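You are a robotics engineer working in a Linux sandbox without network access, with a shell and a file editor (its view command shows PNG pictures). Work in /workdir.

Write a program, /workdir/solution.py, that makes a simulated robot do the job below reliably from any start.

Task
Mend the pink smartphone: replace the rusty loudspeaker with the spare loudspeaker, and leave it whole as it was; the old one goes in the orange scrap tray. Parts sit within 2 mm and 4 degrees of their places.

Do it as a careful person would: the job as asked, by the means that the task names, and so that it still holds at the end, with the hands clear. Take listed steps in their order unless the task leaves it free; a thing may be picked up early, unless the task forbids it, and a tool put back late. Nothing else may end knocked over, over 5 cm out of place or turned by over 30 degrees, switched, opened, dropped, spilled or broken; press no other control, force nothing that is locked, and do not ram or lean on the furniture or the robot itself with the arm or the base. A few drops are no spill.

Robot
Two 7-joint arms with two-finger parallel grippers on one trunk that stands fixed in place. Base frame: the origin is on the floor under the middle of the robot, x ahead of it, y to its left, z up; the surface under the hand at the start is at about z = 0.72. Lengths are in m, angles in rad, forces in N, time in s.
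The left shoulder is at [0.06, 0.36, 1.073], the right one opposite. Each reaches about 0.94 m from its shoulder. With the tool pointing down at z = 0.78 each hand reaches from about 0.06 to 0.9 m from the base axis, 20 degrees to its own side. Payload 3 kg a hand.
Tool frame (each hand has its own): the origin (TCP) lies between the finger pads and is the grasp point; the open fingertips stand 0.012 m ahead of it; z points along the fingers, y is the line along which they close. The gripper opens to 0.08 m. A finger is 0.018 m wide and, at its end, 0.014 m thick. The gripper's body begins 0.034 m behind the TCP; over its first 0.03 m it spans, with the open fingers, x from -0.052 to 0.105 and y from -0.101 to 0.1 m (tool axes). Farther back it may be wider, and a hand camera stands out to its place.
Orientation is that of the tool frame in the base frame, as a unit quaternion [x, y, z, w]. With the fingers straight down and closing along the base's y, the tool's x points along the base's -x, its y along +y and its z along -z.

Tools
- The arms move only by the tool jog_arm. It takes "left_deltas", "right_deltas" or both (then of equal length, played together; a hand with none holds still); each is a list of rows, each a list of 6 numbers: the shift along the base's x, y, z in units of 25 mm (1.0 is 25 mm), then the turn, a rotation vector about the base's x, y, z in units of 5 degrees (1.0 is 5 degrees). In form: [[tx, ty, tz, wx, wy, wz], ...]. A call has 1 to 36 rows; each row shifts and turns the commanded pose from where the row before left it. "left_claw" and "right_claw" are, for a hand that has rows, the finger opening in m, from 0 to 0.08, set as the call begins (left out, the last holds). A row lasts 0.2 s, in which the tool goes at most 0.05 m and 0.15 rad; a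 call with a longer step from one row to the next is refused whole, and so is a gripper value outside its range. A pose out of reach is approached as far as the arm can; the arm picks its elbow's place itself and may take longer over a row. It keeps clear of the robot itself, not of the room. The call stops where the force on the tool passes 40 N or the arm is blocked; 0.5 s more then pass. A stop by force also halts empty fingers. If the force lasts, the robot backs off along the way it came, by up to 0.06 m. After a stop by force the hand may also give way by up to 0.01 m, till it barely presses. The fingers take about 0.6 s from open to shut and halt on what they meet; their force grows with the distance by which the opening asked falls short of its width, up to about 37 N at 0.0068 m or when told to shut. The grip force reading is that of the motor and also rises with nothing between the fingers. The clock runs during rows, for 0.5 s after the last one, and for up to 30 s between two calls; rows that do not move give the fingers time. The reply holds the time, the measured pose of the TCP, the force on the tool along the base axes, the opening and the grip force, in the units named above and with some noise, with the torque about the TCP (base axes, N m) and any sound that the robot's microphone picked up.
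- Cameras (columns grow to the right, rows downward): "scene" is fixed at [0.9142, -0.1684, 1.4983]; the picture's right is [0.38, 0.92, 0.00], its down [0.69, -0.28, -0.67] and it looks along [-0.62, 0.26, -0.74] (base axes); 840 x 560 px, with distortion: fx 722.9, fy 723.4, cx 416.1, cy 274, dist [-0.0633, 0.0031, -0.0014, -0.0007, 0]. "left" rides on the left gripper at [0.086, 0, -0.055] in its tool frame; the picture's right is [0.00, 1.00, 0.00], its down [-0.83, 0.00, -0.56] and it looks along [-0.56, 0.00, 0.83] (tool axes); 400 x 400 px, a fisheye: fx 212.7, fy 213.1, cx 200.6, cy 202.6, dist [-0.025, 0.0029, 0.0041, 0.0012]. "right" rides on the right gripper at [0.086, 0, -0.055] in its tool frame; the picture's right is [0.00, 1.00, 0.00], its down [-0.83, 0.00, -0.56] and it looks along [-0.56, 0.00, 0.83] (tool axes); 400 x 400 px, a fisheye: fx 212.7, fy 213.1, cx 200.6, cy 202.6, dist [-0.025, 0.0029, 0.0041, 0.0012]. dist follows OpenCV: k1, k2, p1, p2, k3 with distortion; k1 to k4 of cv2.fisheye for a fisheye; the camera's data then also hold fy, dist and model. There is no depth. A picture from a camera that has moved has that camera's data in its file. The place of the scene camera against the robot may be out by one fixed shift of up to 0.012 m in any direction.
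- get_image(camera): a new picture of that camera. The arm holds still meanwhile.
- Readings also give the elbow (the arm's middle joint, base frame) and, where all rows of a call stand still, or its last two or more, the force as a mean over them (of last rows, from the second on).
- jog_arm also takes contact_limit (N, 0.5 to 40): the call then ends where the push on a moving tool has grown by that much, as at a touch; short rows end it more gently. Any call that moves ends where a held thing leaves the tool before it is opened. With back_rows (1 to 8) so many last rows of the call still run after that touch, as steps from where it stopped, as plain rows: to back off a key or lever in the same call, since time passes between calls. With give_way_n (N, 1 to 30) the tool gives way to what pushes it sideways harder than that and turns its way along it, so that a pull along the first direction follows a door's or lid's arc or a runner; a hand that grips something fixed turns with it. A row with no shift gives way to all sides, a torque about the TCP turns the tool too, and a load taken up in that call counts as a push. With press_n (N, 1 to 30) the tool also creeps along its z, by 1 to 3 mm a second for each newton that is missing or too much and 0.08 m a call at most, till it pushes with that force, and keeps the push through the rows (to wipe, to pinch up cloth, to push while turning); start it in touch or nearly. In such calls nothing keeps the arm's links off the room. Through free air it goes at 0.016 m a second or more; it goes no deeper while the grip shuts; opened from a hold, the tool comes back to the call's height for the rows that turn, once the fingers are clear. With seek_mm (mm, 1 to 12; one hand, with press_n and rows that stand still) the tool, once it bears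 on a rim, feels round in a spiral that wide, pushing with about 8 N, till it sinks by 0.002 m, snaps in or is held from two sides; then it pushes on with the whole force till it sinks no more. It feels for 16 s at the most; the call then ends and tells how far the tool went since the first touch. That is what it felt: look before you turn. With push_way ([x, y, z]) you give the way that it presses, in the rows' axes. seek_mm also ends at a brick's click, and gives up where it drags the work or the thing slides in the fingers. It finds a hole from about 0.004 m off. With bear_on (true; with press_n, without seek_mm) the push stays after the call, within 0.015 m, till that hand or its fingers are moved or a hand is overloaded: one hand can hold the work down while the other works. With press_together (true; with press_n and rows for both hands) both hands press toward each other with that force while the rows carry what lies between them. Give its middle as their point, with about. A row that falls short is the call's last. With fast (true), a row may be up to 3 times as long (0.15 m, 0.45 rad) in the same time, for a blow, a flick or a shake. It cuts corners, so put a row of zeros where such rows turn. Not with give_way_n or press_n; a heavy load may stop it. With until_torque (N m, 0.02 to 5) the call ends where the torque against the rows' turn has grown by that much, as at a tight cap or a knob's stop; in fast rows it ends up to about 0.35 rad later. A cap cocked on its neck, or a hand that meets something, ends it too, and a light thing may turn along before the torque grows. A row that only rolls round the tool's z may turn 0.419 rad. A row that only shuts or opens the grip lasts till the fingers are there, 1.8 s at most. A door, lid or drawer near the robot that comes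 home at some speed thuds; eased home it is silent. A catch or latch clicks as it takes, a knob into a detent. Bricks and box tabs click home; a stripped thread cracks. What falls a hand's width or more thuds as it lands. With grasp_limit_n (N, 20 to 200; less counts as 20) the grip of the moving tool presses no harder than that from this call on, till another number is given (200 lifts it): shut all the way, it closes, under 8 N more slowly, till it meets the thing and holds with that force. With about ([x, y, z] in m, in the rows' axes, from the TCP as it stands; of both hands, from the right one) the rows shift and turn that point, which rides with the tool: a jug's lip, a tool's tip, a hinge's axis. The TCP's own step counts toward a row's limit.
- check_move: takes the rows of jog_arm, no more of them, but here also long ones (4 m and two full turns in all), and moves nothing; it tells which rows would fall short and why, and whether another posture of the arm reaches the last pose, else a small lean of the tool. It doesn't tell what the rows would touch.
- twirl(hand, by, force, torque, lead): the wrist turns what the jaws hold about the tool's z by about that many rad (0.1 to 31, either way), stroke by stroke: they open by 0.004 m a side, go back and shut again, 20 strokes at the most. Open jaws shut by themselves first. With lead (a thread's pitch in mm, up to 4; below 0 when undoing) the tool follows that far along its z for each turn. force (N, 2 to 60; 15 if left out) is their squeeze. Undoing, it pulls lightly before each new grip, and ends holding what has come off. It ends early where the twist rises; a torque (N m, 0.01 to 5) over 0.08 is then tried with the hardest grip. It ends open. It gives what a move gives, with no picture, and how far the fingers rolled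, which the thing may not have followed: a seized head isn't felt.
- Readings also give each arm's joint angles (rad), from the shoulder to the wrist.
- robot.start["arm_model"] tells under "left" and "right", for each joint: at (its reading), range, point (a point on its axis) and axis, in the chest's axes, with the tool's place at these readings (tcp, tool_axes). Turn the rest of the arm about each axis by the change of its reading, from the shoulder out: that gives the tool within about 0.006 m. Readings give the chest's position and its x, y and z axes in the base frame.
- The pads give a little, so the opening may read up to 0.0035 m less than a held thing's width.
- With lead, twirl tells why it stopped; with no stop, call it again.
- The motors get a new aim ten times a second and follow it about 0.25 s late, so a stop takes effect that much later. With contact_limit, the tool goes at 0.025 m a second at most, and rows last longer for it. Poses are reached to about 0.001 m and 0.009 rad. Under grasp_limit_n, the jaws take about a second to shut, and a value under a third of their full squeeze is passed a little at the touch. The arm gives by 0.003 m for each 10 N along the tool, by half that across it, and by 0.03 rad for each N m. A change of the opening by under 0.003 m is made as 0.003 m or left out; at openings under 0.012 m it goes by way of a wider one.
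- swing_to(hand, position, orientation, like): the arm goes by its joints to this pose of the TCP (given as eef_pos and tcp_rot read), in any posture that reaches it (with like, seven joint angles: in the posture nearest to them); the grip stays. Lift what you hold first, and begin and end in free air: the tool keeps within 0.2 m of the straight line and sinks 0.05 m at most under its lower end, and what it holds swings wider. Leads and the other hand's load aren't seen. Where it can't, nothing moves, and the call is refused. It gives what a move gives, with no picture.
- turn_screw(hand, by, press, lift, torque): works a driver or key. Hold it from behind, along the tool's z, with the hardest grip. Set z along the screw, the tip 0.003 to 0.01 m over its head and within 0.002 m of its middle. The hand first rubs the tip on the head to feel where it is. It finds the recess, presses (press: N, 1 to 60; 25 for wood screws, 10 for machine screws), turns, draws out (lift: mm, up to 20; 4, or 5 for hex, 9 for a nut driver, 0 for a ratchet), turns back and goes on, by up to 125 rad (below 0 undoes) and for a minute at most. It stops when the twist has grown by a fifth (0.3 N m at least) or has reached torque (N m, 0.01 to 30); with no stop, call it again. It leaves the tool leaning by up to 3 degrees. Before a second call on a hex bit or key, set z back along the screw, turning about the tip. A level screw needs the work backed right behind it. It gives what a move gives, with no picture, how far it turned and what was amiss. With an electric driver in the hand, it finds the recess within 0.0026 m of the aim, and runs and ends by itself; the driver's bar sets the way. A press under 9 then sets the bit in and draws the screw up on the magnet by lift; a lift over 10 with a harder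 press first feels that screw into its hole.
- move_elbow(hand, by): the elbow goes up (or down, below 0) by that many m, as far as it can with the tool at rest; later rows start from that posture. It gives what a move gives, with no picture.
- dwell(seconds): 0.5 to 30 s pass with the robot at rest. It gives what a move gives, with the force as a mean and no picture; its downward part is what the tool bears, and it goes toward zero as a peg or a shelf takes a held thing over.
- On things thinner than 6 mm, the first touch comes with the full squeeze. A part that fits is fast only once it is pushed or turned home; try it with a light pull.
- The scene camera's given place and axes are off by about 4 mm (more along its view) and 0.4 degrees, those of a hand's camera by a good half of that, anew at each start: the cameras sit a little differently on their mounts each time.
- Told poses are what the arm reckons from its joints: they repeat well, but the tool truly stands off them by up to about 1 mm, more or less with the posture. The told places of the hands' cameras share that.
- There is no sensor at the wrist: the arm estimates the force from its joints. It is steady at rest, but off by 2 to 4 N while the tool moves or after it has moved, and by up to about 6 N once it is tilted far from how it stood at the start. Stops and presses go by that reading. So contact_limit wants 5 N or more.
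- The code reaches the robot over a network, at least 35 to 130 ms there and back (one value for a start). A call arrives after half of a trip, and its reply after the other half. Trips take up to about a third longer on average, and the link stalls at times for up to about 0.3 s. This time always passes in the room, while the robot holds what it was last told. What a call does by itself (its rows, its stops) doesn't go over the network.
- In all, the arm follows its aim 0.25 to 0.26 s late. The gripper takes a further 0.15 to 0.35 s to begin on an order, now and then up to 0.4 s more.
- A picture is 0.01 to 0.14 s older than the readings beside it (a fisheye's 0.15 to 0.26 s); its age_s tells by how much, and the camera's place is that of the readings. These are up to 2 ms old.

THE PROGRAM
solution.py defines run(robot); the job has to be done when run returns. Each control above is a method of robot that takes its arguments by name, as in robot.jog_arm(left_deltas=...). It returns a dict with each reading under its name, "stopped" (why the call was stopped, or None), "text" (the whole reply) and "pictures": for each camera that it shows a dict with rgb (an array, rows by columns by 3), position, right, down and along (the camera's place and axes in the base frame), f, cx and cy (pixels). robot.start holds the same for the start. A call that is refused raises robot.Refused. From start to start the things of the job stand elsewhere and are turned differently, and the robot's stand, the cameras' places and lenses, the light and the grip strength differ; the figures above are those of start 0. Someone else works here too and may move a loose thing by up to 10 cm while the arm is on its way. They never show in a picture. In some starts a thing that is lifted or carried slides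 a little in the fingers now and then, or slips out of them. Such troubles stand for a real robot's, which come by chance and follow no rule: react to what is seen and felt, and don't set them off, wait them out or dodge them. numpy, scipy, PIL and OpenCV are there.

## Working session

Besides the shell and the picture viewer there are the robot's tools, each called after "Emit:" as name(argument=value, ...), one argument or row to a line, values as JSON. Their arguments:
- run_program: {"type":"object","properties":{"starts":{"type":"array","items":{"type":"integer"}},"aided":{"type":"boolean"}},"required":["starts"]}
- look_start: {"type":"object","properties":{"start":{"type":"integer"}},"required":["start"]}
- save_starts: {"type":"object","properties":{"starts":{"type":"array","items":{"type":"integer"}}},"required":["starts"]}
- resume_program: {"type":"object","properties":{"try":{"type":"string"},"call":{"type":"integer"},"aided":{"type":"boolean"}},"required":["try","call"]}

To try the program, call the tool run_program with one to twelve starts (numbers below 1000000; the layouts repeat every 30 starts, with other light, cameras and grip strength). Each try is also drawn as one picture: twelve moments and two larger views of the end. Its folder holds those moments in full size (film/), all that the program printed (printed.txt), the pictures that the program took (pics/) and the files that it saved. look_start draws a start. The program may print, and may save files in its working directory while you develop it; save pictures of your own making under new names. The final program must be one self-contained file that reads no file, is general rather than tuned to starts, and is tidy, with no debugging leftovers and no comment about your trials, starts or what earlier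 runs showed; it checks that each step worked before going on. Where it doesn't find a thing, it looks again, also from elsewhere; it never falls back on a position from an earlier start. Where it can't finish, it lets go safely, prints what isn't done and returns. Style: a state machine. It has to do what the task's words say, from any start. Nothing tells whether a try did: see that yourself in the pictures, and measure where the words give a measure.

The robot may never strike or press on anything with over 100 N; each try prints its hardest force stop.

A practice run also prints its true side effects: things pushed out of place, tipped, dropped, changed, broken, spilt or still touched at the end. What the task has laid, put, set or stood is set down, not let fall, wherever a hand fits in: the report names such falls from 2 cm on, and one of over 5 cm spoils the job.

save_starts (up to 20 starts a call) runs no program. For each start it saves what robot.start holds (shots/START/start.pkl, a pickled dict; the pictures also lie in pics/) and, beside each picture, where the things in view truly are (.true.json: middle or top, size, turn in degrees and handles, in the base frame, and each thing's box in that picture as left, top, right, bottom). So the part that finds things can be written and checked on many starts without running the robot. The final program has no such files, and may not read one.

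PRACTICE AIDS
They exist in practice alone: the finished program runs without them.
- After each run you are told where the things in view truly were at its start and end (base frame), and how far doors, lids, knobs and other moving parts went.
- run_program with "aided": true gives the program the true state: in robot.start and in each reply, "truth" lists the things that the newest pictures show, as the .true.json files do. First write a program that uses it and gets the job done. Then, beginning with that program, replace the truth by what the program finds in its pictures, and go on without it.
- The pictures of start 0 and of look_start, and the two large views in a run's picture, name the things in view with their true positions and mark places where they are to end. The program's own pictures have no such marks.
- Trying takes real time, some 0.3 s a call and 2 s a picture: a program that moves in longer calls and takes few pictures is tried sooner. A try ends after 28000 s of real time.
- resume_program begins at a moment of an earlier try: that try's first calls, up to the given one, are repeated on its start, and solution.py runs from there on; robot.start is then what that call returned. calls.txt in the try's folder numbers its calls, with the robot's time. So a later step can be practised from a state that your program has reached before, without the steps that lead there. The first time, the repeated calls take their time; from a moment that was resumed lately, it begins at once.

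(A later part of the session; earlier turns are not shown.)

View /workdir/dev/m.png

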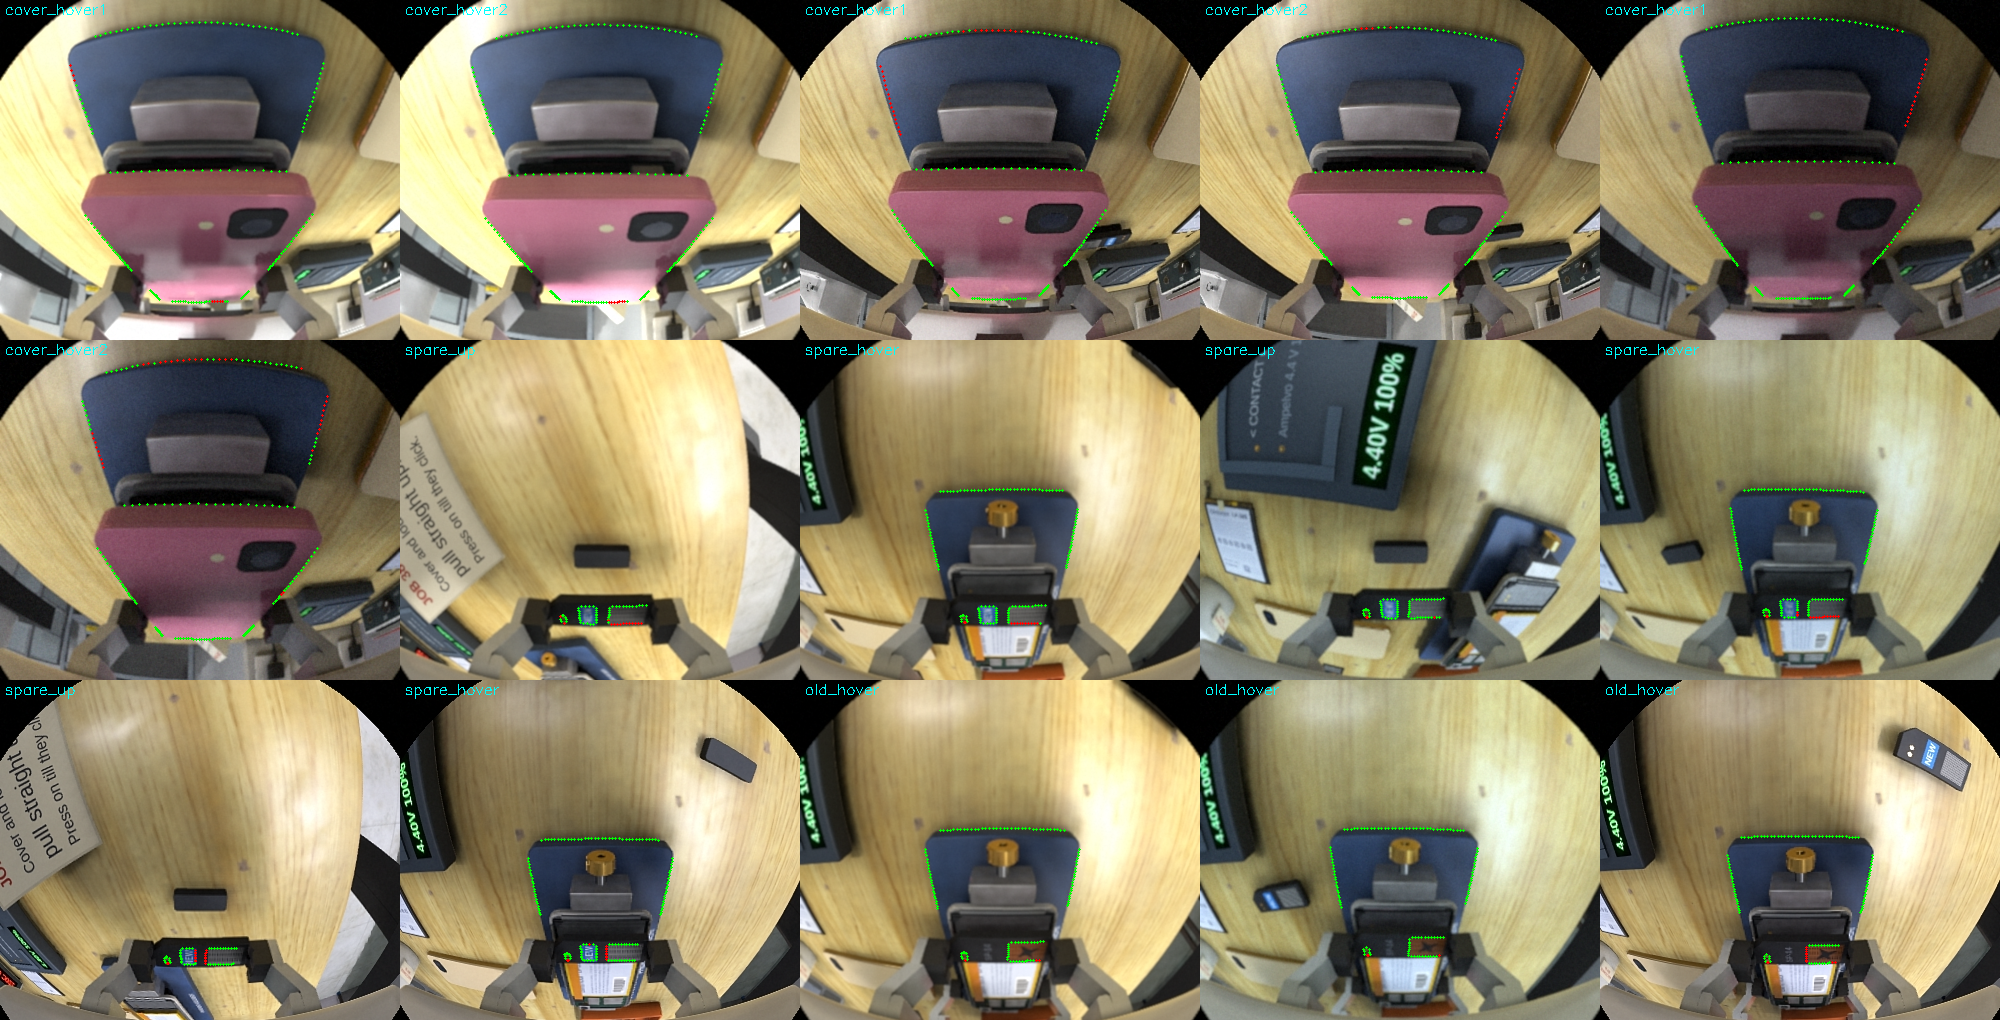

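```bash
cd /workdir; ls; ls dev runs src; cat dev/vis.py
```

```text
dev
pics
runs
shots
solution.py
src
start0
dev:
base.py
e1.py
e2.py
e3.py
e4.py
e5.py
e6.py
e7.py
e8.py
e9.py
geo.py
h.py
kin.py
m.png
mont.py
t.py
t1.py
t2.py
t3.py
t4.py
t5.py
t6.py
tab.py
vis.py
ylib.py
z.png

runs:
002_start0
003_start0
004_start0
005_start0
006_start0
007_start1
007_start13
007_start2
007_start30
007_start6
007_start60
008_start2
009_start2
010_start2
011_start2
013_start0
013_start9
014_start0
014_start11
014_start13
014_start16
014_start34
014_start6
015_start11
016_start11

src:
import cv2
import numpy as np
from scipy.optimize import least_squares
from scipy.spatial.transform import Rotation

MM = 0.001
BENCH = 0.72


def frame(position=(0, 0, 0), yaw=0.0, pitch=0.0):
    pose = np.eye(4)
    pose[:3, :3] = Rotation.from_euler("ZY", [yaw, pitch], degrees=True).as_matrix()
    pose[:3, 3] = position
    return pose


def twist(six):
    pose = np.eye(4)
    pose[:3, :3] = Rotation.from_rotvec(six[3:]).as_matrix()
    pose[:3, 3] = six[:3]
    return pose


def apply(pose, points):
    return np.asarray(points) @ pose[:3, :3].T + pose[:3, 3]


inverse = np.linalg.inv


def yaw_of(pose):
    return np.degrees(np.arctan2(pose[1, 0], pose[0, 0]))


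def blocked(eye, points, boxes, pose=np.eye(4)):
    eye, points = apply(inverse(pose), eye), apply(inverse(pose), points)
    hidden = np.zeros(points.shape[:-1], bool)
    for low, high in np.asarray(boxes, float).reshape(-1, 2, 3) * MM:
        a, b = ((corner - eye) / (points - eye + 1e-12) for corner in (low, high))
        enter, leave = np.minimum(a, b).max(-1), np.maximum(a, b).min(-1)
        hidden |= (enter < leave) & (enter < 1) & (leave > 0)
    return hidden


class Shot:
    def __init__(self, picture, tool, gap, mount, held=()):
        self.lens = picture
        self.rgb = cv2.GaussianBlur(picture["rgb"].astype(np.float32), (0, 0), 0.9)
        self.told = np.eye(4)
        axes = np.column_stack([picture[k] for k in ("right", "down", "along")])
        self.told[:3, :3] = Rotation.from_matrix(axes).as_matrix()
        self.told[:3, 3] = picture["position"]
        self.tool, self.mount = tool, mount
        inner = gap / MM / 2 - 3
        self.hand = [((-12, inner, -60), (12, inner + 24, 16)),
                     ((-12, -inner - 24, -60), (12, -inner, 16)),
                     ((-12, -100, -90), (12, 100, -19)), *held]

    @property
    def pose(self):
        return self.told @ twist(self.mount)

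    def project(self, points):
        lens = self.lens
        p = apply(inverse(self.pose), points)
        across = np.hypot(p[..., 0], p[..., 1]) + 1e-12
        angle = np.arctan2(across, p[..., 2])
        scale = angle * np.polyval([*lens["dist"][::-1], 1], angle ** 2) / across
        return p[..., :2] * scale[..., None] * (lens["f"], lens["fy"]) + (lens["cx"], lens["cy"])

    def sees(self, points):
        pixels = self.project(points)
        height, width = self.rgb.shape[:2]
        inside = ((pixels > 4) & (pixels < (width - 5, height - 5))).all(-1)
        inside &= np.linalg.norm(pixels - (self.lens["cx"], self.lens["cy"]), axis=-1) < 0.52 * width
        return inside & ~blocked(self.pose[:3, 3], points, self.hand, self.tool)

    def sample(self, pixels):
        return cv2.remap(self.rgb, pixels.astype(np.float32), None, cv2.INTER_LINEAR,
                         borderMode=cv2.BORDER_REPLICATE)


class Face:
    def __init__(self, x, y, z, key, corner=2.0, spacing=2.0):
        self.z, self.key = np.array(z) * MM, np.array(key, np.float32)
        self.x, self.y = x, y
        rims = []
        for axis, (ends, span) in enumerate(((x, y), (y, x))):
            count = max(3, int((span[1] - span[0] - 2 * corner) / spacing) + 1)
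            for end, sign in zip(ends, (-1, 1)):
                rim = np.zeros((count, 6))
                rim[:, axis], rim[:, 3 + axis] = end * MM, sign
                rim[:, 1 - axis] = np.linspace(span[0] + corner, span[1] - corner, count) * MM
                rims.append(rim)
        self.points, self.normals = np.hsplit(np.vstack(rims), 2)


WOOD = (200, 175, 105)
OPPONENT = np.array([[0.2, 0.2, 0.2], [1.0, -1.0, 0.0], [0.35, 0.35, -0.7]], np.float32)


class Part:
    def __init__(self, name, top, grain, paint, faces, shades=()):
        self.name, self.top, self.grain = name, top * MM, grain * MM
        self.faces, self.shades = faces, shades
        (_, half_x), (_, half_y), _ = paint[0]
        self.radius = np.hypot(half_x, half_y) * MM
        x, y = np.meshgrid(*(np.arange(-(h // grain), h // grain + 1) * grain for h in (half_x, half_y)))
        picture = np.zeros((*x.shape, 3), np.float32)
        for (x0, x1), (y0, y1), colour in paint:
            share = (np.clip(np.minimum(x - x0, x1 - x) / grain + 0.5, 0, 1)
                     * np.clip(np.minimum(y - y0, y1 - y) / grain + 0.5, 0, 1))
            picture += (colour - picture) * (share[..., None] if picture.any() else 1)
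        self.template = cv2.GaussianBlur(picture, (0, 0), 0.8) @ OPPONENT.T


def top_view(shot, centre, radius, height, grain):
    span = np.arange(-int(radius / grain), int(radius / grain) + 1) * grain
    points = np.stack(np.broadcast_arrays(centre[0] + span, centre[1] + span[:, None], height), -1)
    return shot.sample(shot.project(points)), shot.sees(points)


def match(shot, part, centre, radius, levels=(0,), count=1):
    found = []
    for level in np.array(levels) * MM + BENCH:
        colours, seen = top_view(shot, centre, radius + part.radius, level + part.top, part.grain)
        if not seen.any():
            continue
        colours[~seen] = np.median(colours[seen], axis=0)
        view, middle = colours @ OPPONENT.T, len(colours) // 2
        for yaw in range(0, 360, 8):
            turn = cv2.getRotationMatrix2D((middle, middle), yaw, 1)
            turned = cv2.warpAffine(view, turn, view.shape[:2], borderMode=cv2.BORDER_REPLICATE)
            scores = cv2.matchTemplate(turned, part.template, cv2.TM_CCOEFF_NORMED)
            for _ in range(count):
                _, score, _, spot = cv2.minMaxLoc(scores)
                shift = (np.array(spot) - np.array(scores.shape[::-1]) // 2) * part.grain
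                if np.linalg.norm(shift) < radius:
                    found.append((score, frame((*centre[:2], level), yaw) @ frame((*shift, 0))))
                cv2.circle(scores, spot, int(part.radius / part.grain), -1, -1)
    best = []
    for score, pose in sorted(found, key=lambda hit: -hit[0]):
        if len(best) < count and all(np.linalg.norm((pose - other)[:2, 3]) > part.radius for _, other in best):
            best.append((score, pose))
    return best


def find_edges(shot, part, pose, reach):
    eye = apply(inverse(pose), shot.pose[:3, 3])
    steps = np.arange(-reach - 1, reach + 1.1, 0.5)
    found = []
    for face in part.faces:
        points = face.points.copy()
        wall_seen = ((eye - points) * face.normals).sum(1) > 0
        points[:, 2] = np.where(wall_seen, *face.z)
        seen = shot.sees(apply(pose, points)) & ~blocked(eye, points, part.shades if face is part.faces[-1] else ())
        if not seen.any():
            continue
        points, normals = points[seen], face.normals[seen]
        pixels = shot.project(apply(pose, points))
        along = shot.project(apply(pose, points + np.cross((0, 0, MM), normals))) - pixels
        along /= np.linalg.norm(along, axis=1, keepdims=True)
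        outward = along @ ((0, 1), (-1, 0))
        line = pixels[:, None] + steps[:, None] * outward[:, None]
        profile = sum(shot.sample(line + k * along[:, None]) for k in (-1.5, 0, 1.5)) @ face.key / 3
        fall = profile[:, :-4] - profile[:, 4:]
        offsets = steps[2:-2]
        peak = (fall * (1 - 0.4 * (offsets / reach) ** 2))[:, 1:-1].argmax(1) + 1
        before, at, after = (fall[np.arange(len(peak)), peak + k] for k in (-1, 0, 1))
        shift = np.clip(0.5 * (after - before) / np.maximum(2 * at - before - after, 1e-3), -1, 1)
        pixels = pixels + (offsets[peak] + 0.5 * shift)[:, None] * outward
        weight = np.clip((at - 4) / 8, 0, 1)
        found.append(np.column_stack([points, pixels, outward, weight]))
    return np.vstack(found) if found else np.zeros((0, 8))


def misses(shot, pose, edges):
    return ((shot.project(apply(pose, edges[:, :3])) - edges[:, 3:5]) * edges[:, 5:7]).sum(1)


LEVEL = (0, 1, 5)
FREE = (0, 1, 2, 3, 4, 5)


def fit(shots, part, pose, axes=LEVEL, reaches=(12, 6, 3), calibrate=False):
    mount = shots[0].mount
    for reach in reaches:
        edges = [find_edges(shot, part, pose, reach) for shot in shots]
        if sum(map(len, edges)) < 12:
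            return pose, 0.0

        def posed(values):
            if calibrate:
                mount[:] = values[-6:]
            six = np.zeros(6)
            six[list(axes)] = values[:len(axes)]
            return pose @ twist(six)

        def residuals(values):
            trial = posed(values)
            return np.concatenate([misses(s, trial, e) * e[:, 7] for s, e in zip(shots, edges)]
                                  + [values * prior])

        prior = np.r_[np.array([20, 20, 20, 2, 2, 2])[list(axes)], [150] * 3 * calibrate, [150] * 3 * calibrate]
        start = np.r_[np.zeros(len(axes)), mount[:6 * calibrate]]
        pose = posed(least_squares(residuals, start, loss="cauchy", f_scale=reach / 6, x_scale="jac", max_nfev=25).x)
    good = np.concatenate([(abs(misses(s, pose, e)) < 1) & (e[:, 7] > 0.5) for s, e in zip(shots, edges)])
    return pose, good.mean()


BRIGHT, PINK, ORANGE, NAVY = (0.33, 0.33, 0.33), (1, -1.5, 0.5), (1, -0.4, -0.6), (-0.7, -0.3, 0.4)
BLACK, STEEL, GOLD = (50, 50, 53), (170, 170, 170), (170, 130, 60)
PLATE = Face((-42, 42), (-95, 95), (2.2, 12), NAVY, 7)
ON_PLATE = [((-31.5, -68, 28), (31.5, 68, 42)), ((-17, -81, 12), (17, 81, 34)), ((-9, -99, 15), (9, -80, 36))]
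HOLDER_PAINT = [((-54, 54), (-107, 107), WOOD), ((-38, 38), (-87, 87), (62, 80, 115)), ((-15, 15), (-78, 78), STEEL)]
COVER_PAINT = [((-30, 30), (-66, 66), (205, 115, 155)), ((9, 23), (45, 59), BLACK)]
SPEAKER_PAINT = [((-29, 29), (-14, 14), (170, 150, 100)), ((-25, 25), (-10, 10), BLACK), ((16.6, 19.4), (0.6, 7.4), GOLD)]
PADS = Face((16.6, 19.4), (0.6, 7.4), (5.5, 5.5), ORANGE, 1.2, 1.5)
CLOSED = Part("closed phone", 38, 3, HOLDER_PAINT + COVER_PAINT,
              [Face((-30.1, 30.1), (-65.8, 65.8), (34.3, 40.8), PINK, 9), PLATE], ON_PLATE)
OPEN = Part("open phone", 36, 3, HOLDER_PAINT + [((-29, 29), (-65, 65), BLACK), ((-24, 24), (-36, 25), (185, 150, 40)),
                                                 ((-21.5, 15), (-33, 22), (205, 205, 220)), ((-19, 16), (31, 48), STEEL)],
            [PLATE], ON_PLATE)
COVER = Part("cover", 7, 2, [((-39, 39), (-75, 75), (170, 150, 100))] + COVER_PAINT,
             [Face((-30.1, 30.1), (-65.8, 65.8), (0.3, 6.8), PINK, 9)])
TRAY = Part("tray", 20, 3, [((-67, 67), (-57, 57), WOOD), ((-54, 54), (-44, 44), (190, 85, 35))],
            [Face((-55, 55), (-45, 45), (1, 22.6), (1, -1.1, 0), 8, 3)])
SPARE = Part("spare loudspeaker", 5.5, 1.25, SPEAKER_PAINT + [((-22, -4), (-7.5, 7.5), (130, 130, 132)), ((1.7, 9.9), (-7.5, 7.5), (80, 140, 215))],
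             [Face((-22, -4), (-7.5, 7.5), (5.5, 5.5), BRIGHT, 1.5, 1.5), Face((1.7, 9.9), (-7.5, 7.5), (5.5, 5.5), (0, 0, 1), 1.5, 1.5), PADS])
OLD = Part("rusty loudspeaker", 5.5, 1.25, SPEAKER_PAINT + [((-22, -4), (-7.5, 7.5), (160, 90, 55)), ((-17, -9), (-3, 3), (80, 60, 53))],
           [Face((-22, -4), (-7.5, 7.5), (5.5, 5.5), ORANGE, 1.5, 1.5), PADS])
```

```bash
cd /workdir; cat dev/base.py; echo ------; cat dev/ylib.py; echo ------; cat dev/e8.py
```

```text
import numpy as np, pickle, cv2
from scipy.spatial.transform import Rotation as Rot
np.set_printoptions(suppress=True)
DOWN=np.diag([-1.,1.,-1.])
def down(yaw_deg, pitch=0):
    return Rot.from_euler('z',yaw_deg,degrees=True).as_matrix()@Rot.from_euler('y',pitch,degrees=True).as_matrix()@DOWN
class X:
    def __init__(s,robot):
        s.r=robot; s.last=robot.start; s.n=0; s.truth={}; s.up(robot.start)
    def up(s,rep):
        if 'left_eef_pos' in rep or 'right_eef_pos' in rep:
            s.last={**s.last,**rep}
        for t in rep.get('truth',[]) or []:
            if isinstance(t,dict) and 'centre' in t: s.truth[t['name']]=t
        return rep
    def pose(s,h):
        return np.array(s.last[h+'_eef_pos']),Rot.from_quat(s.last[h+'_tcp_rot']).as_matrix()
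    def show(s,h,tag,rep):
        p,R=s.pose(h)
        e=Rot.from_matrix(R@DOWN.T).as_euler('ZYX',degrees=True)
        extra=[l for l in rep['text'].split('\n') if not l.startswith(("left joints","right joints",'left_','right_','chest','time'))]
        print(f"{tag:14s} t={s.last['time']:.1f} p={p} e={e.round(2)} F={s.last[h+'_force']} T={s.last[h+'_torque']} gap={s.last[h+'_finger_gap']} g={s.last[h+'_gripper_force']} stop={rep['stopped']} {extra}")
    def move(s,h,pos,R=None,step=0.04,turn=0.14,tag='move',hold=0,**kw):
        p,R0=s.pose(h)
        if R is None: R=R0
        d=np.array(pos)-p; w=Rot.from_matrix(R@R0.T).as_rotvec()
        n=max(1,int(np.ceil(max(np.linalg.norm(d)/step,np.linalg.norm(w)/turn))))
        row=list(d/n/0.025)+list(np.degrees(w)/n/5)
        rows=[row]*n+[[0]*6]*hold
        while rows:
            rep=s.up(s.r.jog_arm(**{h+'_deltas':rows[:36]},**kw)); rows=rows[36:]
            if rep['stopped']: break
        s.show(h,tag,rep); return rep
    def rows(s,h,rows,tag='rows',**kw):
        rep=s.up(s.r.jog_arm(**{h+'_deltas':rows},**kw)); s.show(h,tag,rep); return rep
    def claw(s,h,g,n=4,**kw):
        return s.rows(h,[[0]*6]*n,tag='claw',**{h+'_claw':g},**kw)
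    def pic(s,c,tag):
        rep=s.up(s.r.get_image(camera=c)); P=rep['pictures'][c]
        pickle.dump(dict(pic=P,last={k:v for k,v in s.last.items() if k not in('pictures','arm_model')},truth=rep.get('truth')),open(f'{tag}.pkl','wb'))
        cv2.imwrite(f'{tag}.png',P['rgb'][...,::-1]); return P
from scipy.optimize import least_squares
class Arm:
    def __init__(s,start,h):
        m=start['arm_model'][h]; s.at=np.array(m['at']); s.rng=np.array(m['range']); s.h=h
        o=np.array(start['chest position']); s.pt=np.array(m['point'])+o; s.ax=np.array(m['axis']); s.ax/=np.linalg.norm(s.ax,axis=1)[:,None]
        s.tcp=np.array(m['tcp'])+o; s.R=np.array(m['tool_axes']).T
    def fk(s,q):
        R=np.eye(3); t=np.zeros(3); P=[];A=[]
        Qs=Rot.from_rotvec(s.ax*(np.array(q)-s.at)[:,None]).as_matrix()
        for i in range(7):
            P.append(R@s.pt[i]+t);A.append(R@s.ax[i]); Q=Qs[i]
            t=t+R@(s.pt[i]-Q@s.pt[i]); R=R@Q
        return R@s.tcp+t,R@s.R,np.array(P),np.array(A)
    def swivel(s,q):
        p,R,P,X=s.fk(q); o=P[0]; u=P[4]-o; u/=np.linalg.norm(u); up=np.array([0,0,1.])-u*u[2]; up/=np.linalg.norm(up)
        out=np.cross(up,u)*(1 if s.h=='left' else -1); e=P[3]-o
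        return np.arctan2(e@out,e@up)
    def ik(s,p,R,sw):
        def f(q):
            pp,RR,_,_=s.fk(q)
            return np.r_[pp-p,0.3*Rot.from_matrix(RR@R.T).as_rotvec(),0.1*(s.swivel(q)-sw)]
        r=least_squares(f,[-0.3,1.0,0.95,2.1,-1.2,0.8,-0.2],bounds=(s.rng[:,0]+.05,s.rng[:,1]-.05))
        return r.x
def swing(x,h,p,R,sw=45):
    a=Arm(x.r.start,h); q=a.ik(np.array(p),R,np.radians(sw))
    rep=x.up(x.r.swing_to(hand=h,position=list(map(float,p)),orientation=list(Rot.from_matrix(R).as_quat()),like=list(q)))
    x.show(h,'swing',rep); print('     want',q.round(2)); post(x,h)
def post(x,h):
    q=x.last[h+'_joint angles']; print('     ',h,'q',q,'swivel',np.degrees(Arm(x.r.start,h).swivel(q)).round(1))
------
class Y(X):
    def __init__(s,r):
        super().__init__(r); s.cmd={h:s.pose(h) for h in('left','right')}
    def go(s,h,pos,R=None,step=0.04,turn=0.14,hold=0,tag=None,**kw):
        p,R0=s.cmd[h]
        if R is None: R=R0
        pos=np.array(pos,float); d=pos-p; w=Rot.from_matrix(R@R0.T).as_rotvec()
        n=max(1,int(np.ceil(max(np.linalg.norm(d)/step,np.linalg.norm(w)/turn))))
        rows=[list(d/n/0.025)+list(np.degrees(w)/n/5)]*n+[[0]*6]*hold
        rep=s.up(s.r.jog_arm(**{h+'_deltas':rows},**kw))
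        if rep['stopped']:
            m=s.pose(h)
            if "row's line" in rep['stopped']: u=d/np.linalg.norm(d); s.cmd[h]=(p+u*((m[0]-p)@u),R)
            else: s.cmd={k:s.pose(k) for k in s.cmd}
        else: s.cmd[h]=(pos,R)
        if tag: s.show(h,tag,rep)
        return rep
    def by(s,h,d,**kw): return s.go(h,s.cmd[h][0]+d,**kw)
    def grip(s,h,g,n=5): return s.up(s.r.jog_arm(**{h+'_deltas':[[0]*6]*n,h+'_claw':g}))
    def gap(s,h): return s.last[h+'_finger_gap']
def heard(rep): return [l for l in rep['text'].split('\n') if 'heard' in l or 'lean' in l]
def hold(x,h,c,dy,R,deep=0.006):
    x.go(h,[c[0],c[1]+dy,0.80],R,**{h+'_claw':0.068})
    x.go(h,[c[0],c[1]+dy,0.754],R,step=0.01,contact_limit=6)
    x.go(h,[c[0],c[1]+dy,0.742],R,step=0.002,contact_limit=6)
    x.by(h,[0,0,-deep],step=0.002,hold=1,tag='hold')
def unhold(x,h,s):
    x.by(h,[0,0,0.011],step=0.003); x.grip(h,0.08)
    x.by(h,[0,s*0.03,0.02],step=0.01); x.by(h,[0,s*0.1,0.1])
------
def mm(v): return (np.array(v)*1e3).round(1)
def Rz(a): return Rot.from_euler('z',a,degrees=True).as_matrix()
def sw(x,h,p,R):
    a=Arm(x.r.start,h); q=a.ik(np.array(p),R,np.radians(45))
    x.up(x.r.swing_to(hand=h,position=list(map(float,p)),orientation=list(Rot.from_matrix(R).as_quat()),like=list(q))); x.cmd[h]=(np.array(p,float),R)
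def park(x,h):
    s=1 if h=='left' else -1
    x.go(h,np.r_[x.cmd[h][0][:2],max(0.9,x.cmd[h][0][2])])
    sw(x,h,[0.38,s*0.48,1.0],down(0))
def take(x,h,p,R,op):
    x.grip(h,op); x.go(h,p+[0,0,0.006],R,step=0.01); x.go(h,p,R,step=0.003)
    rep=x.grip(h,0.0,6); g=x.gap(h); p1=x.pose(h)[0]; f0=x.last[h+'_force'][2]; out=[]; hh=heard(rep)
    for i in range(12):
        if hh: break
        rep=x.by(h,[0,0,0.002],step=0.002); out.append((round(f0-x.last[h+'_force'][2]),float(mm(x.pose(h)[0]-p1)[2]),rep['stopped'])); hh=heard(rep)
    print('  take gap',g,x.last[h+'_gripper_force'],'at',mm(p1-p),out,hh,'gap',x.gap(h))
    if not hh: raise SystemExit
    x.cmd[h]=x.pose(h); x.go(h,p+[0,0,0.012],R,step=0.004,hold=1)
def push(x,h,p,R):
    rep=x.go(h,p+[0,0,-0.004],R,step=0.002,contact_limit=5); t=mm(x.pose(h)[0]-p)
    out=[]; ok=bool(heard(rep))
    for i in range(9):
        if ok: break
        rep=x.by(h,[0,0,-0.0015]); f=np.array(x.last[h+'_force']); out.append((round(f[2]),float(mm(x.pose(h)[0]-p)[2]),rep['stopped']))
        ok=bool(heard(rep))
        if f[2]>32: break
    print('push touch',t,out,heard(rep),'end',mm(x.pose(h)[0]-p),x.last[h+'_force'])
    x.go(h,np.r_[x.cmd[h][0][:2],x.pose(h)[0][2]-0.0005],hold=1)
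    return ok
def finger(x,h,p,R):
    x.go(h,p+[0,0,0.012],R,step=0.01); x.grip(h,0.0); print('  fingertip',x.gap(h)); push(x,h,p+[0,0,0.003],R); x.by(h,[0,0,0.02],step=0.01)
def views(x,h,p,yaw,tag,z=0.797):
    R=down(yaw); f=-R[:,0]
    x.go(h,[p[0],p[1],0.85],R,**{h+'_claw':0.08})
    x.go(h,np.r_[(p+0.07*f)[:2],z],R,hold=1); x.pic(h,tag+'_a')
    x.go(h,np.r_[p[:2],z],R,hold=1); x.pic(h,tag+'_b')
def spk(x,name):
    t=x.truth[name]; return np.array(t['centre']),t['yaw']+180
def run(robot):
    import sys; sys.stdout=open('log.txt','w',buffering=1)
    x=Y(robot)
    for h in('left','right'): park(x,h)
    for h,s in(('right',-1),('left',1)):
        sw(x,h,[0.49,s*0.12,0.97],down(0,10)); x.pic(h,h+'_survey')
        c=np.array(x.truth['pink back cover']['centre']); print(c)
        for k,(yaw,d,z) in enumerate(((90*s,0,0.83),(0,0,0.83),(-90*s,0,0.83),(-90*s,0.09,0.81))):
            R=down(yaw); x.go(h,np.r_[(c-d*R[:,0])[:2],z],R,hold=1); x.pic(h,f'{h}_cal{k}')
        if h=='right': park(x,h)
    RL=down(-90,-20); RR=down(90,-20)
    x.by('left',[0,0,0.08])
    for h,s,R in(('left',1,RL),('right',-1,RR)): sw(x,h,[c[0],c[1]+s*0.18,0.9],R)
    x.go('right',[c[0],c[1]-0.068,0.80],RR,hold=1); x.pic('right','prehold_r')
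    hold(x,'right',c,-0.068,RR,0.007)
    x.go('left',[c[0],c[1]+0.03,0.80],RL); x.go('left',[c[0],c[1]+0.002,0.79],RL,hold=1); x.pic('left','pregrip')
    pc=np.array([c[0],c[1]+0.002,0.7685])
    take(x,'left',pc,RL,0.075); x.pic('left','cover_hover1')
    unhold(x,'right',-1)
    x.go('left',pc+[0,0.33,0.012],step=0.02)
    x.by('left',[0,0,-0.035],step=0.01); x.by('left',[0,0,-0.014],step=0.004,contact_limit=7); x.show('left','laid',dict(text='',stopped=None))
    x.grip('left',0.08); x.by('left',[0,0,0.06],hold=1); x.pic('left','laid')
    x.go('left',[c[0],c[1]+0.042,0.80],RL,hold=1); x.pic('left','prehold_l')
    x.go('left',[c[0],c[1]+0.2,0.88],RL)
    views(x,'right',c+[0,-0.051,0],90,'open')
    x.go('right',[c[0],c[1]-0.10,0.82])
    hold(x,'left',c,0.042,RL)
    R=down(90); ps=np.array([c[0],c[1]-0.051,0.7685])
    x.go('right',[c[0],c[1]-0.051,0.79],R)
    take(x,'right',ps,R,0.06); x.pic('right','old_hover')
    unhold(x,'left',1); park(x,'left')
    t=np.array(x.truth['orange scrap tray'].get('centre'))
    x.go('right',[t[0],t[1],0.780],step=0.02,hold=1); x.pic('right','tray_hover')
    x.go('right',[t[0],t[1],0.73],step=0.004,contact_limit=5); x.show('right','in tray',dict(text='',stopped=None))
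    x.grip('right',0.057); x.by('right',[0,0,0.06],step=0.01)
    views(x,'right',t,90,'tray')
    p,yaw=spk(x,'spare loudspeaker'); views(x,'right',p,yaw,'spare'); p,yaw=spk(x,'spare loudspeaker')
    x.go('right',np.r_[p[:2],0.755],down(yaw),step=0.01,right_claw=0.062); x.go('right',np.r_[p[:2],0.742],step=0.004,hold=1); x.grip('right',0.0,6); x.show('right','spare',dict(text='',stopped=None))
    x.go('right',np.r_[p[:2],0.780],step=0.01,hold=1); x.pic('right','spare_up')
    x.go('right',ps+[0,0,0.012],R,step=0.02,hold=1); x.pic('right','spare_hover')
    x.go('right',ps+[0,0,-0.004],R,step=0.002,contact_limit=6); x.show('right','touch',dict(text='',stopped=None)); x.grip('right',0.06); x.by('right',[0,0,0.03],step=0.01)
    views(x,'right',c+[0,-0.051,0],90,'loose'); finger(x,'right',ps,R)
    views(x,'right',c+[0,-0.051,0],90,'fitted'); park(x,'right')
    sw(x,'left',[c[0],c[1]+0.3,0.9],down(-90)); x.pic('left','cover_far')
    p=np.array(x.truth['pink back cover']['centre']); views(x,'left',p,-90,'cover'); t=x.truth['pink back cover']; p=np.array(t['centre']); print(t)
    Q=Rz(t['yaw']+90); g=p+Q@[0,0.002,0]; g[2]=0.7685-0.034
    x.go('left',g+[0,0,0.015],Q@RL,step=0.01); x.go('left',g,step=0.004,hold=1); x.grip('left',0.0,6); x.show('left','cover',dict(text='',stopped=None))
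    x.by('left',[0,0,0.046],step=0.01,hold=1); x.pic('left','cover_up')
    x.go('left',pc+[0,0,0.012],RL,step=0.02,hold=1); x.pic('left','cover_hover2')
    x.go('left',pc+[0,0,-0.004],RL,step=0.002,contact_limit=6); x.show('left','touch',dict(text='',stopped=None)); x.grip('left',0.075); x.by('left',[0,0,0.04],step=0.01)
    finger(x,'left',pc+[0,-0.002,0.001],down(-90))
    views(x,'left',c,-90,'done',0.82); x.by('left',[0,0,0.1])
```

```bash
cd /workdir; cat dev/h.py; echo ------; cat dev/mont.py; echo -----; cat dev/t6.py; ls shots/0; cat shots/0/pics/*scene.true.json | head -c 5000
```

```text
import sys,pickle,glob,os; sys.path.insert(0,'/workdir/dev')
from vis import *
np.set_printoptions(suppress=True,linewidth=200)
def load(f): return pickle.load(open(f,'rb'))
def shot(run,name,mount,held=()):
    d=load(f'{run}/{name}.pkl'); L=d['last']
    h=min(('left','right'),key=lambda h:np.linalg.norm(np.array(L[h+'_eef_pos'])-d['pic']['position']))
    T=np.eye(4); T[:3,:3]=Rotation.from_quat(L[h+'_tcp_rot']).as_matrix(); T[:3,3]=L[h+'_eef_pos']
    s=Shot(d['pic'],T,L[h+'_finger_gap'],mount[h] if isinstance(mount,dict) else mount,held); s.truth={t['name']:t for t in d['truth'] or [] if 'centre' in t}; s.name=name
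    return s
def draw(s,part,pose,scale=2,reach=3):
    im=cv2.resize(s.lens['rgb'],None,fx=scale,fy=scale,interpolation=cv2.INTER_CUBIC).copy()
    e=find_edges(s,part,pose,reach); m=misses(s,pose,e) if len(e) else []
    for r,mi in zip(e,m):
        p=(s.project(apply(pose,r[:3]))+.5)*scale-.5
        cv2.circle(im,(int(round(p[0])),int(round(p[1]))),1,(0,255,0) if abs(mi)<1 and r[7]>.5 else (255,0,0),-1)
    cv2.putText(im,s.name,(4,14),0,.5,(0,255,255)); return im
def sheet(ims,cols,f='/workdir/dev/m.png'):
    ims=list(ims)
    while len(ims)%cols: ims.append(np.zeros_like(ims[0]))
    cv2.imwrite(f,np.vstack([np.hstack(ims[i:i+cols]) for i in range(0,len(ims),cols)])[...,::-1])
RUNS=['runs/013_start9']+sorted(glob.glob('runs/014_*'))
def calib(run):
    f=run+'/cal.pk'
    if os.path.exists(f): return load(f)
    mounts={};poses={}
    for h in('left','right'):
        mounts[h]=np.zeros(6); S=[shot(run,f'{h}_cal{k}',mounts) for k in range(4)]
        c=S[0].truth['pink back cover']['centre']
        poses[h],q=fit(S,CLOSED,frame((c[0],c[1],BENCH)),reaches=(14,10,6,3,3),calibrate=True)
    pickle.dump((mounts,poses),open(f,'wb')); return mounts,poses
def rect(s,pose,w,h,res):
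    u=(np.arange(int(w/res))+.5)*res-w/2; v=h/2-(np.arange(int(h/res))+.5)*res
    X=apply(pose,np.stack(np.broadcast_arrays(u[None],v[:,None],0),-1))
    return cv2.remap(s.lens['rgb'],s.project(X).astype(np.float32),None,cv2.INTER_CUBIC)

import json
def start_shot(n,h):
    d=load(f'/workdir/shots/{n}/start.pkl'); T=np.eye(4); T[:3,:3]=Rotation.from_quat(d[h+'_tcp_rot']).as_matrix(); T[:3,3]=d[h+'_eef_pos']
    s=Shot(d['pictures'][h],T,d[h+'_finger_gap'],np.zeros(6)); s.name=f'{n}{h}'; s.truth={}
    for c in ('left','right','scene'):
        j=json.load(open(f'/workdir/shots/{n}/pics/000_{c}.true.json')); j=j if isinstance(j,list) else j.get('things',j)
        s.truth.update({t['name']:t for t in j if 'centre' in t})
    return s
def wrap(a): return (a+180)%360-180
------
import sys
from PIL import Image, ImageDraw
def mont(files,out,scale=2,cols=3,crop=None):
    ims=[Image.open(f).convert('RGB') for f in files]
    if crop: ims=[m.crop(crop) for m in ims]
    ims=[m.resize((int(m.width*scale),int(m.height*scale)),Image.BICUBIC) for m in ims]
    w=max(m.width for m in ims);h=max(m.height for m in ims)
    W=Image.new('RGB',(w*min(cols,len(ims)),h*((len(ims)+cols-1)//cols)))
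    for i,m in enumerate(ims):
        W.paste(m,((i%cols)*w,(i//cols)*h)); ImageDraw.Draw(W).text(((i%cols)*w+4,(i//cols)*h+4),files[i].split('/')[-1],fill=(0,255,255))
    W.save(out)
if __name__=='__main__':
    d=sys.argv[1]; sc=float(sys.argv[2]); cols=int(sys.argv[3])
    mont([f'{d}/{n}.png' for n in sys.argv[4:]],'/workdir/dev/m.png',sc,cols)
-----
from h import *
def eul(P): return Rotation.from_matrix(P[:3,:3]).as_euler('ZYX',degrees=True)
def d6(A,B): D=inverse(A)@B; return f"{(D[:3,3]*1e3).round(1)} {eul(D).round(1)}"
FL=np.diag([-1.,1,-1,1])
GC=frame((0,.002,.0145),-90,-20)@FL; GS=frame((0,0,.0143),90)@FL
def box(G,lo,hi):
    c=apply(inverse(G),np.array([[x,y,z] for x in(lo[0],hi[0]) for y in(lo[1],hi[1]) for z in(lo[2],hi[2])])*MM)/MM; return [(c.min(0),c.max(0))]
ims=[]
for part,G,h,tags in((COVER,GC,'left',('cover_hover1','cover_up','cover_hover2')),(SPARE,GS,'right',('spare_up','spare_hover')),(OLD,GS,'right',('old_hover','tray_hover'))):
    for run in RUNS:
        m,H=calib(run); line=run[9:]
        for tag in tags:
            s=shot(run,tag,m); E=s.tool@inverse(G)
            P,q=fit([s],part,E,FREE if part is COVER else (1,2,3),(8,4,3)); line+=f' | {tag} {d6(E,P)} {q:.2f}'
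            im=draw(s,part,P,1)
            if tag in('cover_hover1','cover_hover2','spare_hover','old_hover'):
                PP=Part('p',0,3,HOLDER_PAINT,[PLATE],ON_PLATE+[((-32,-68,34),(32,68,56))]*(part is COVER))
                Q,q=fit([s],PP,H[h],LEVEL,(10,5,3)); line+=f' plate {d6(H[h],Q)} {q:.2f}'.replace(' 0. ]',']').replace(' 0.  0.','')
                s.lens=dict(s.lens,rgb=im); im=draw(s,PP,Q,1)
            if run.endswith(('t9','t11','t13')) and tag in('cover_hover1','cover_hover2','spare_up','spare_hover','old_hover'): ims.append(im[:340])
        print(line)
sheet(ims,5)
pics
start.pkl
{"time_s": 0.0, "things": [{"name": "spare loudspeaker", "centre": [0.415, -0.225, 0.731], "size": [0.02, 0.05, 0.006], "yaw": -69.0, "tilt": 0, "foot_top_z": [0.728, 0.733], "box": [196, 420, 232, 456]}, {"name": "pink back cover", "centre": [0.5, -0.03, 0.758], "size": [0.132, 0.06, 0.007], "yaw": -90.0, "tilt": 0, "foot_top_z": [0.754, 0.761], "box": [328, 395, 448, 473]}, {"name": "orange scrap tray", "top": [0.47, 0.15, 0.724], "size": [0.08, 0.1], "yaw": -90.0}, {"name": "battery charger plug", "centre": [0.66, -0.408, 0.805], "size": [0.036, 0.04, 0.043], "yaw": -180.0, "tilt": 90, "foot_top_z": [0.785, 0.825]}, {"name": "repair ticket", "centre": [0.512, -0.295, 0.748], "size": [0.12, 0.071, 0.057], "yaw": -90.0, "tilt": 0, "foot_top_z": [0.72, 0.777], "box": [105, 488, 232, 569]}, {"name": "charge key", "centre": [0.616, -0.225, 0.742], "handles": [[0.616, -0.225, 0.743]], "moves": "slides", "axis": [0.0, 0.0, -1.0], "now": -0.0, "shut_open": [0.0, 0.002]}, {"name": "battery charger cord", "centre": [0.672, -0.336, 0.732], "corners": [[0.66, -0.397, 0.747], [0.661, -0.397, 0.761], [0.675, -0.246, 0.732], [0.675, -0.246, 0.732]], "top_z": 0.775}, {"name": "black circuit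 board", "centre": [0.65, 0.185, 0.721], "size": [0.062, 0.034, 0.003], "yaw": 82.0, "tilt": 0, "foot_top_z": [0.72, 0.723], "box": [576, 472, 636, 511]}, {"name": "battery charger", "centre": [0.655, -0.18, 0.732], "size": [0.13, 0.11, 0.024], "yaw": -90.0, "tilt": 0, "foot_top_z": [0.72, 0.744], "box": [275, 542, 358, 570]}, {"name": "loudspeaker rest", "centre": [0.415, -0.225, 0.724], "size": [0.014, 0.036, 0.008], "yaw": -69.0, "tilt": 0, "foot_top_z": [0.72, 0.728]}, {"name": "alcohol pump dish", "centre": [0.8, 0.035, 0.805], "moves": "slides", "axis": [0.0, 0.0, -1.0], "now": -0.0, "shut_open": [0.0, 0.004]}, {"name": "red phone", "centre": [0.665, 0.35, 0.724], "size": [0.071, 0.148, 0.008], "yaw": 98.0, "tilt": 0, "foot_top_z": [0.72, 0.728], "box": [667, 394, 794, 514]}, {"name": "orange scrap tray", "centre": [0.47, 0.15, 0.732], "size": [0.09, 0.11, 0.024], "yaw": -90.0, "tilt": 0, "foot_top_z": [0.72, 0.744], "box": [463, 331, 562, 425]}, {"name": "gold glass back", "centre": [0.655, 0.05, 0.728], "size": [0.149, 0.071, 0.002], "yaw": -180.0, "tilt": 0, "foot_top_z": [0.727, 0.729], "box": [451, 470, 559, 570]}, {"name": "gold phone", "centre": [0.655, 0.05, 0.723], "size": [0.15, 0.072, 0.007], "yaw": -180.0, "tilt": 0, "foot_top_z": [0.72, 0.727], "box": [451, 490, 487, 570]}, {"name": "wipes box", "centre": [0.848, 0.195, 0.761], "size": [0.042, 0.046, 0.026], "yaw": 133.0, "tilt": 0, "foot_top_z": [0.748, 0.774]}]}
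```

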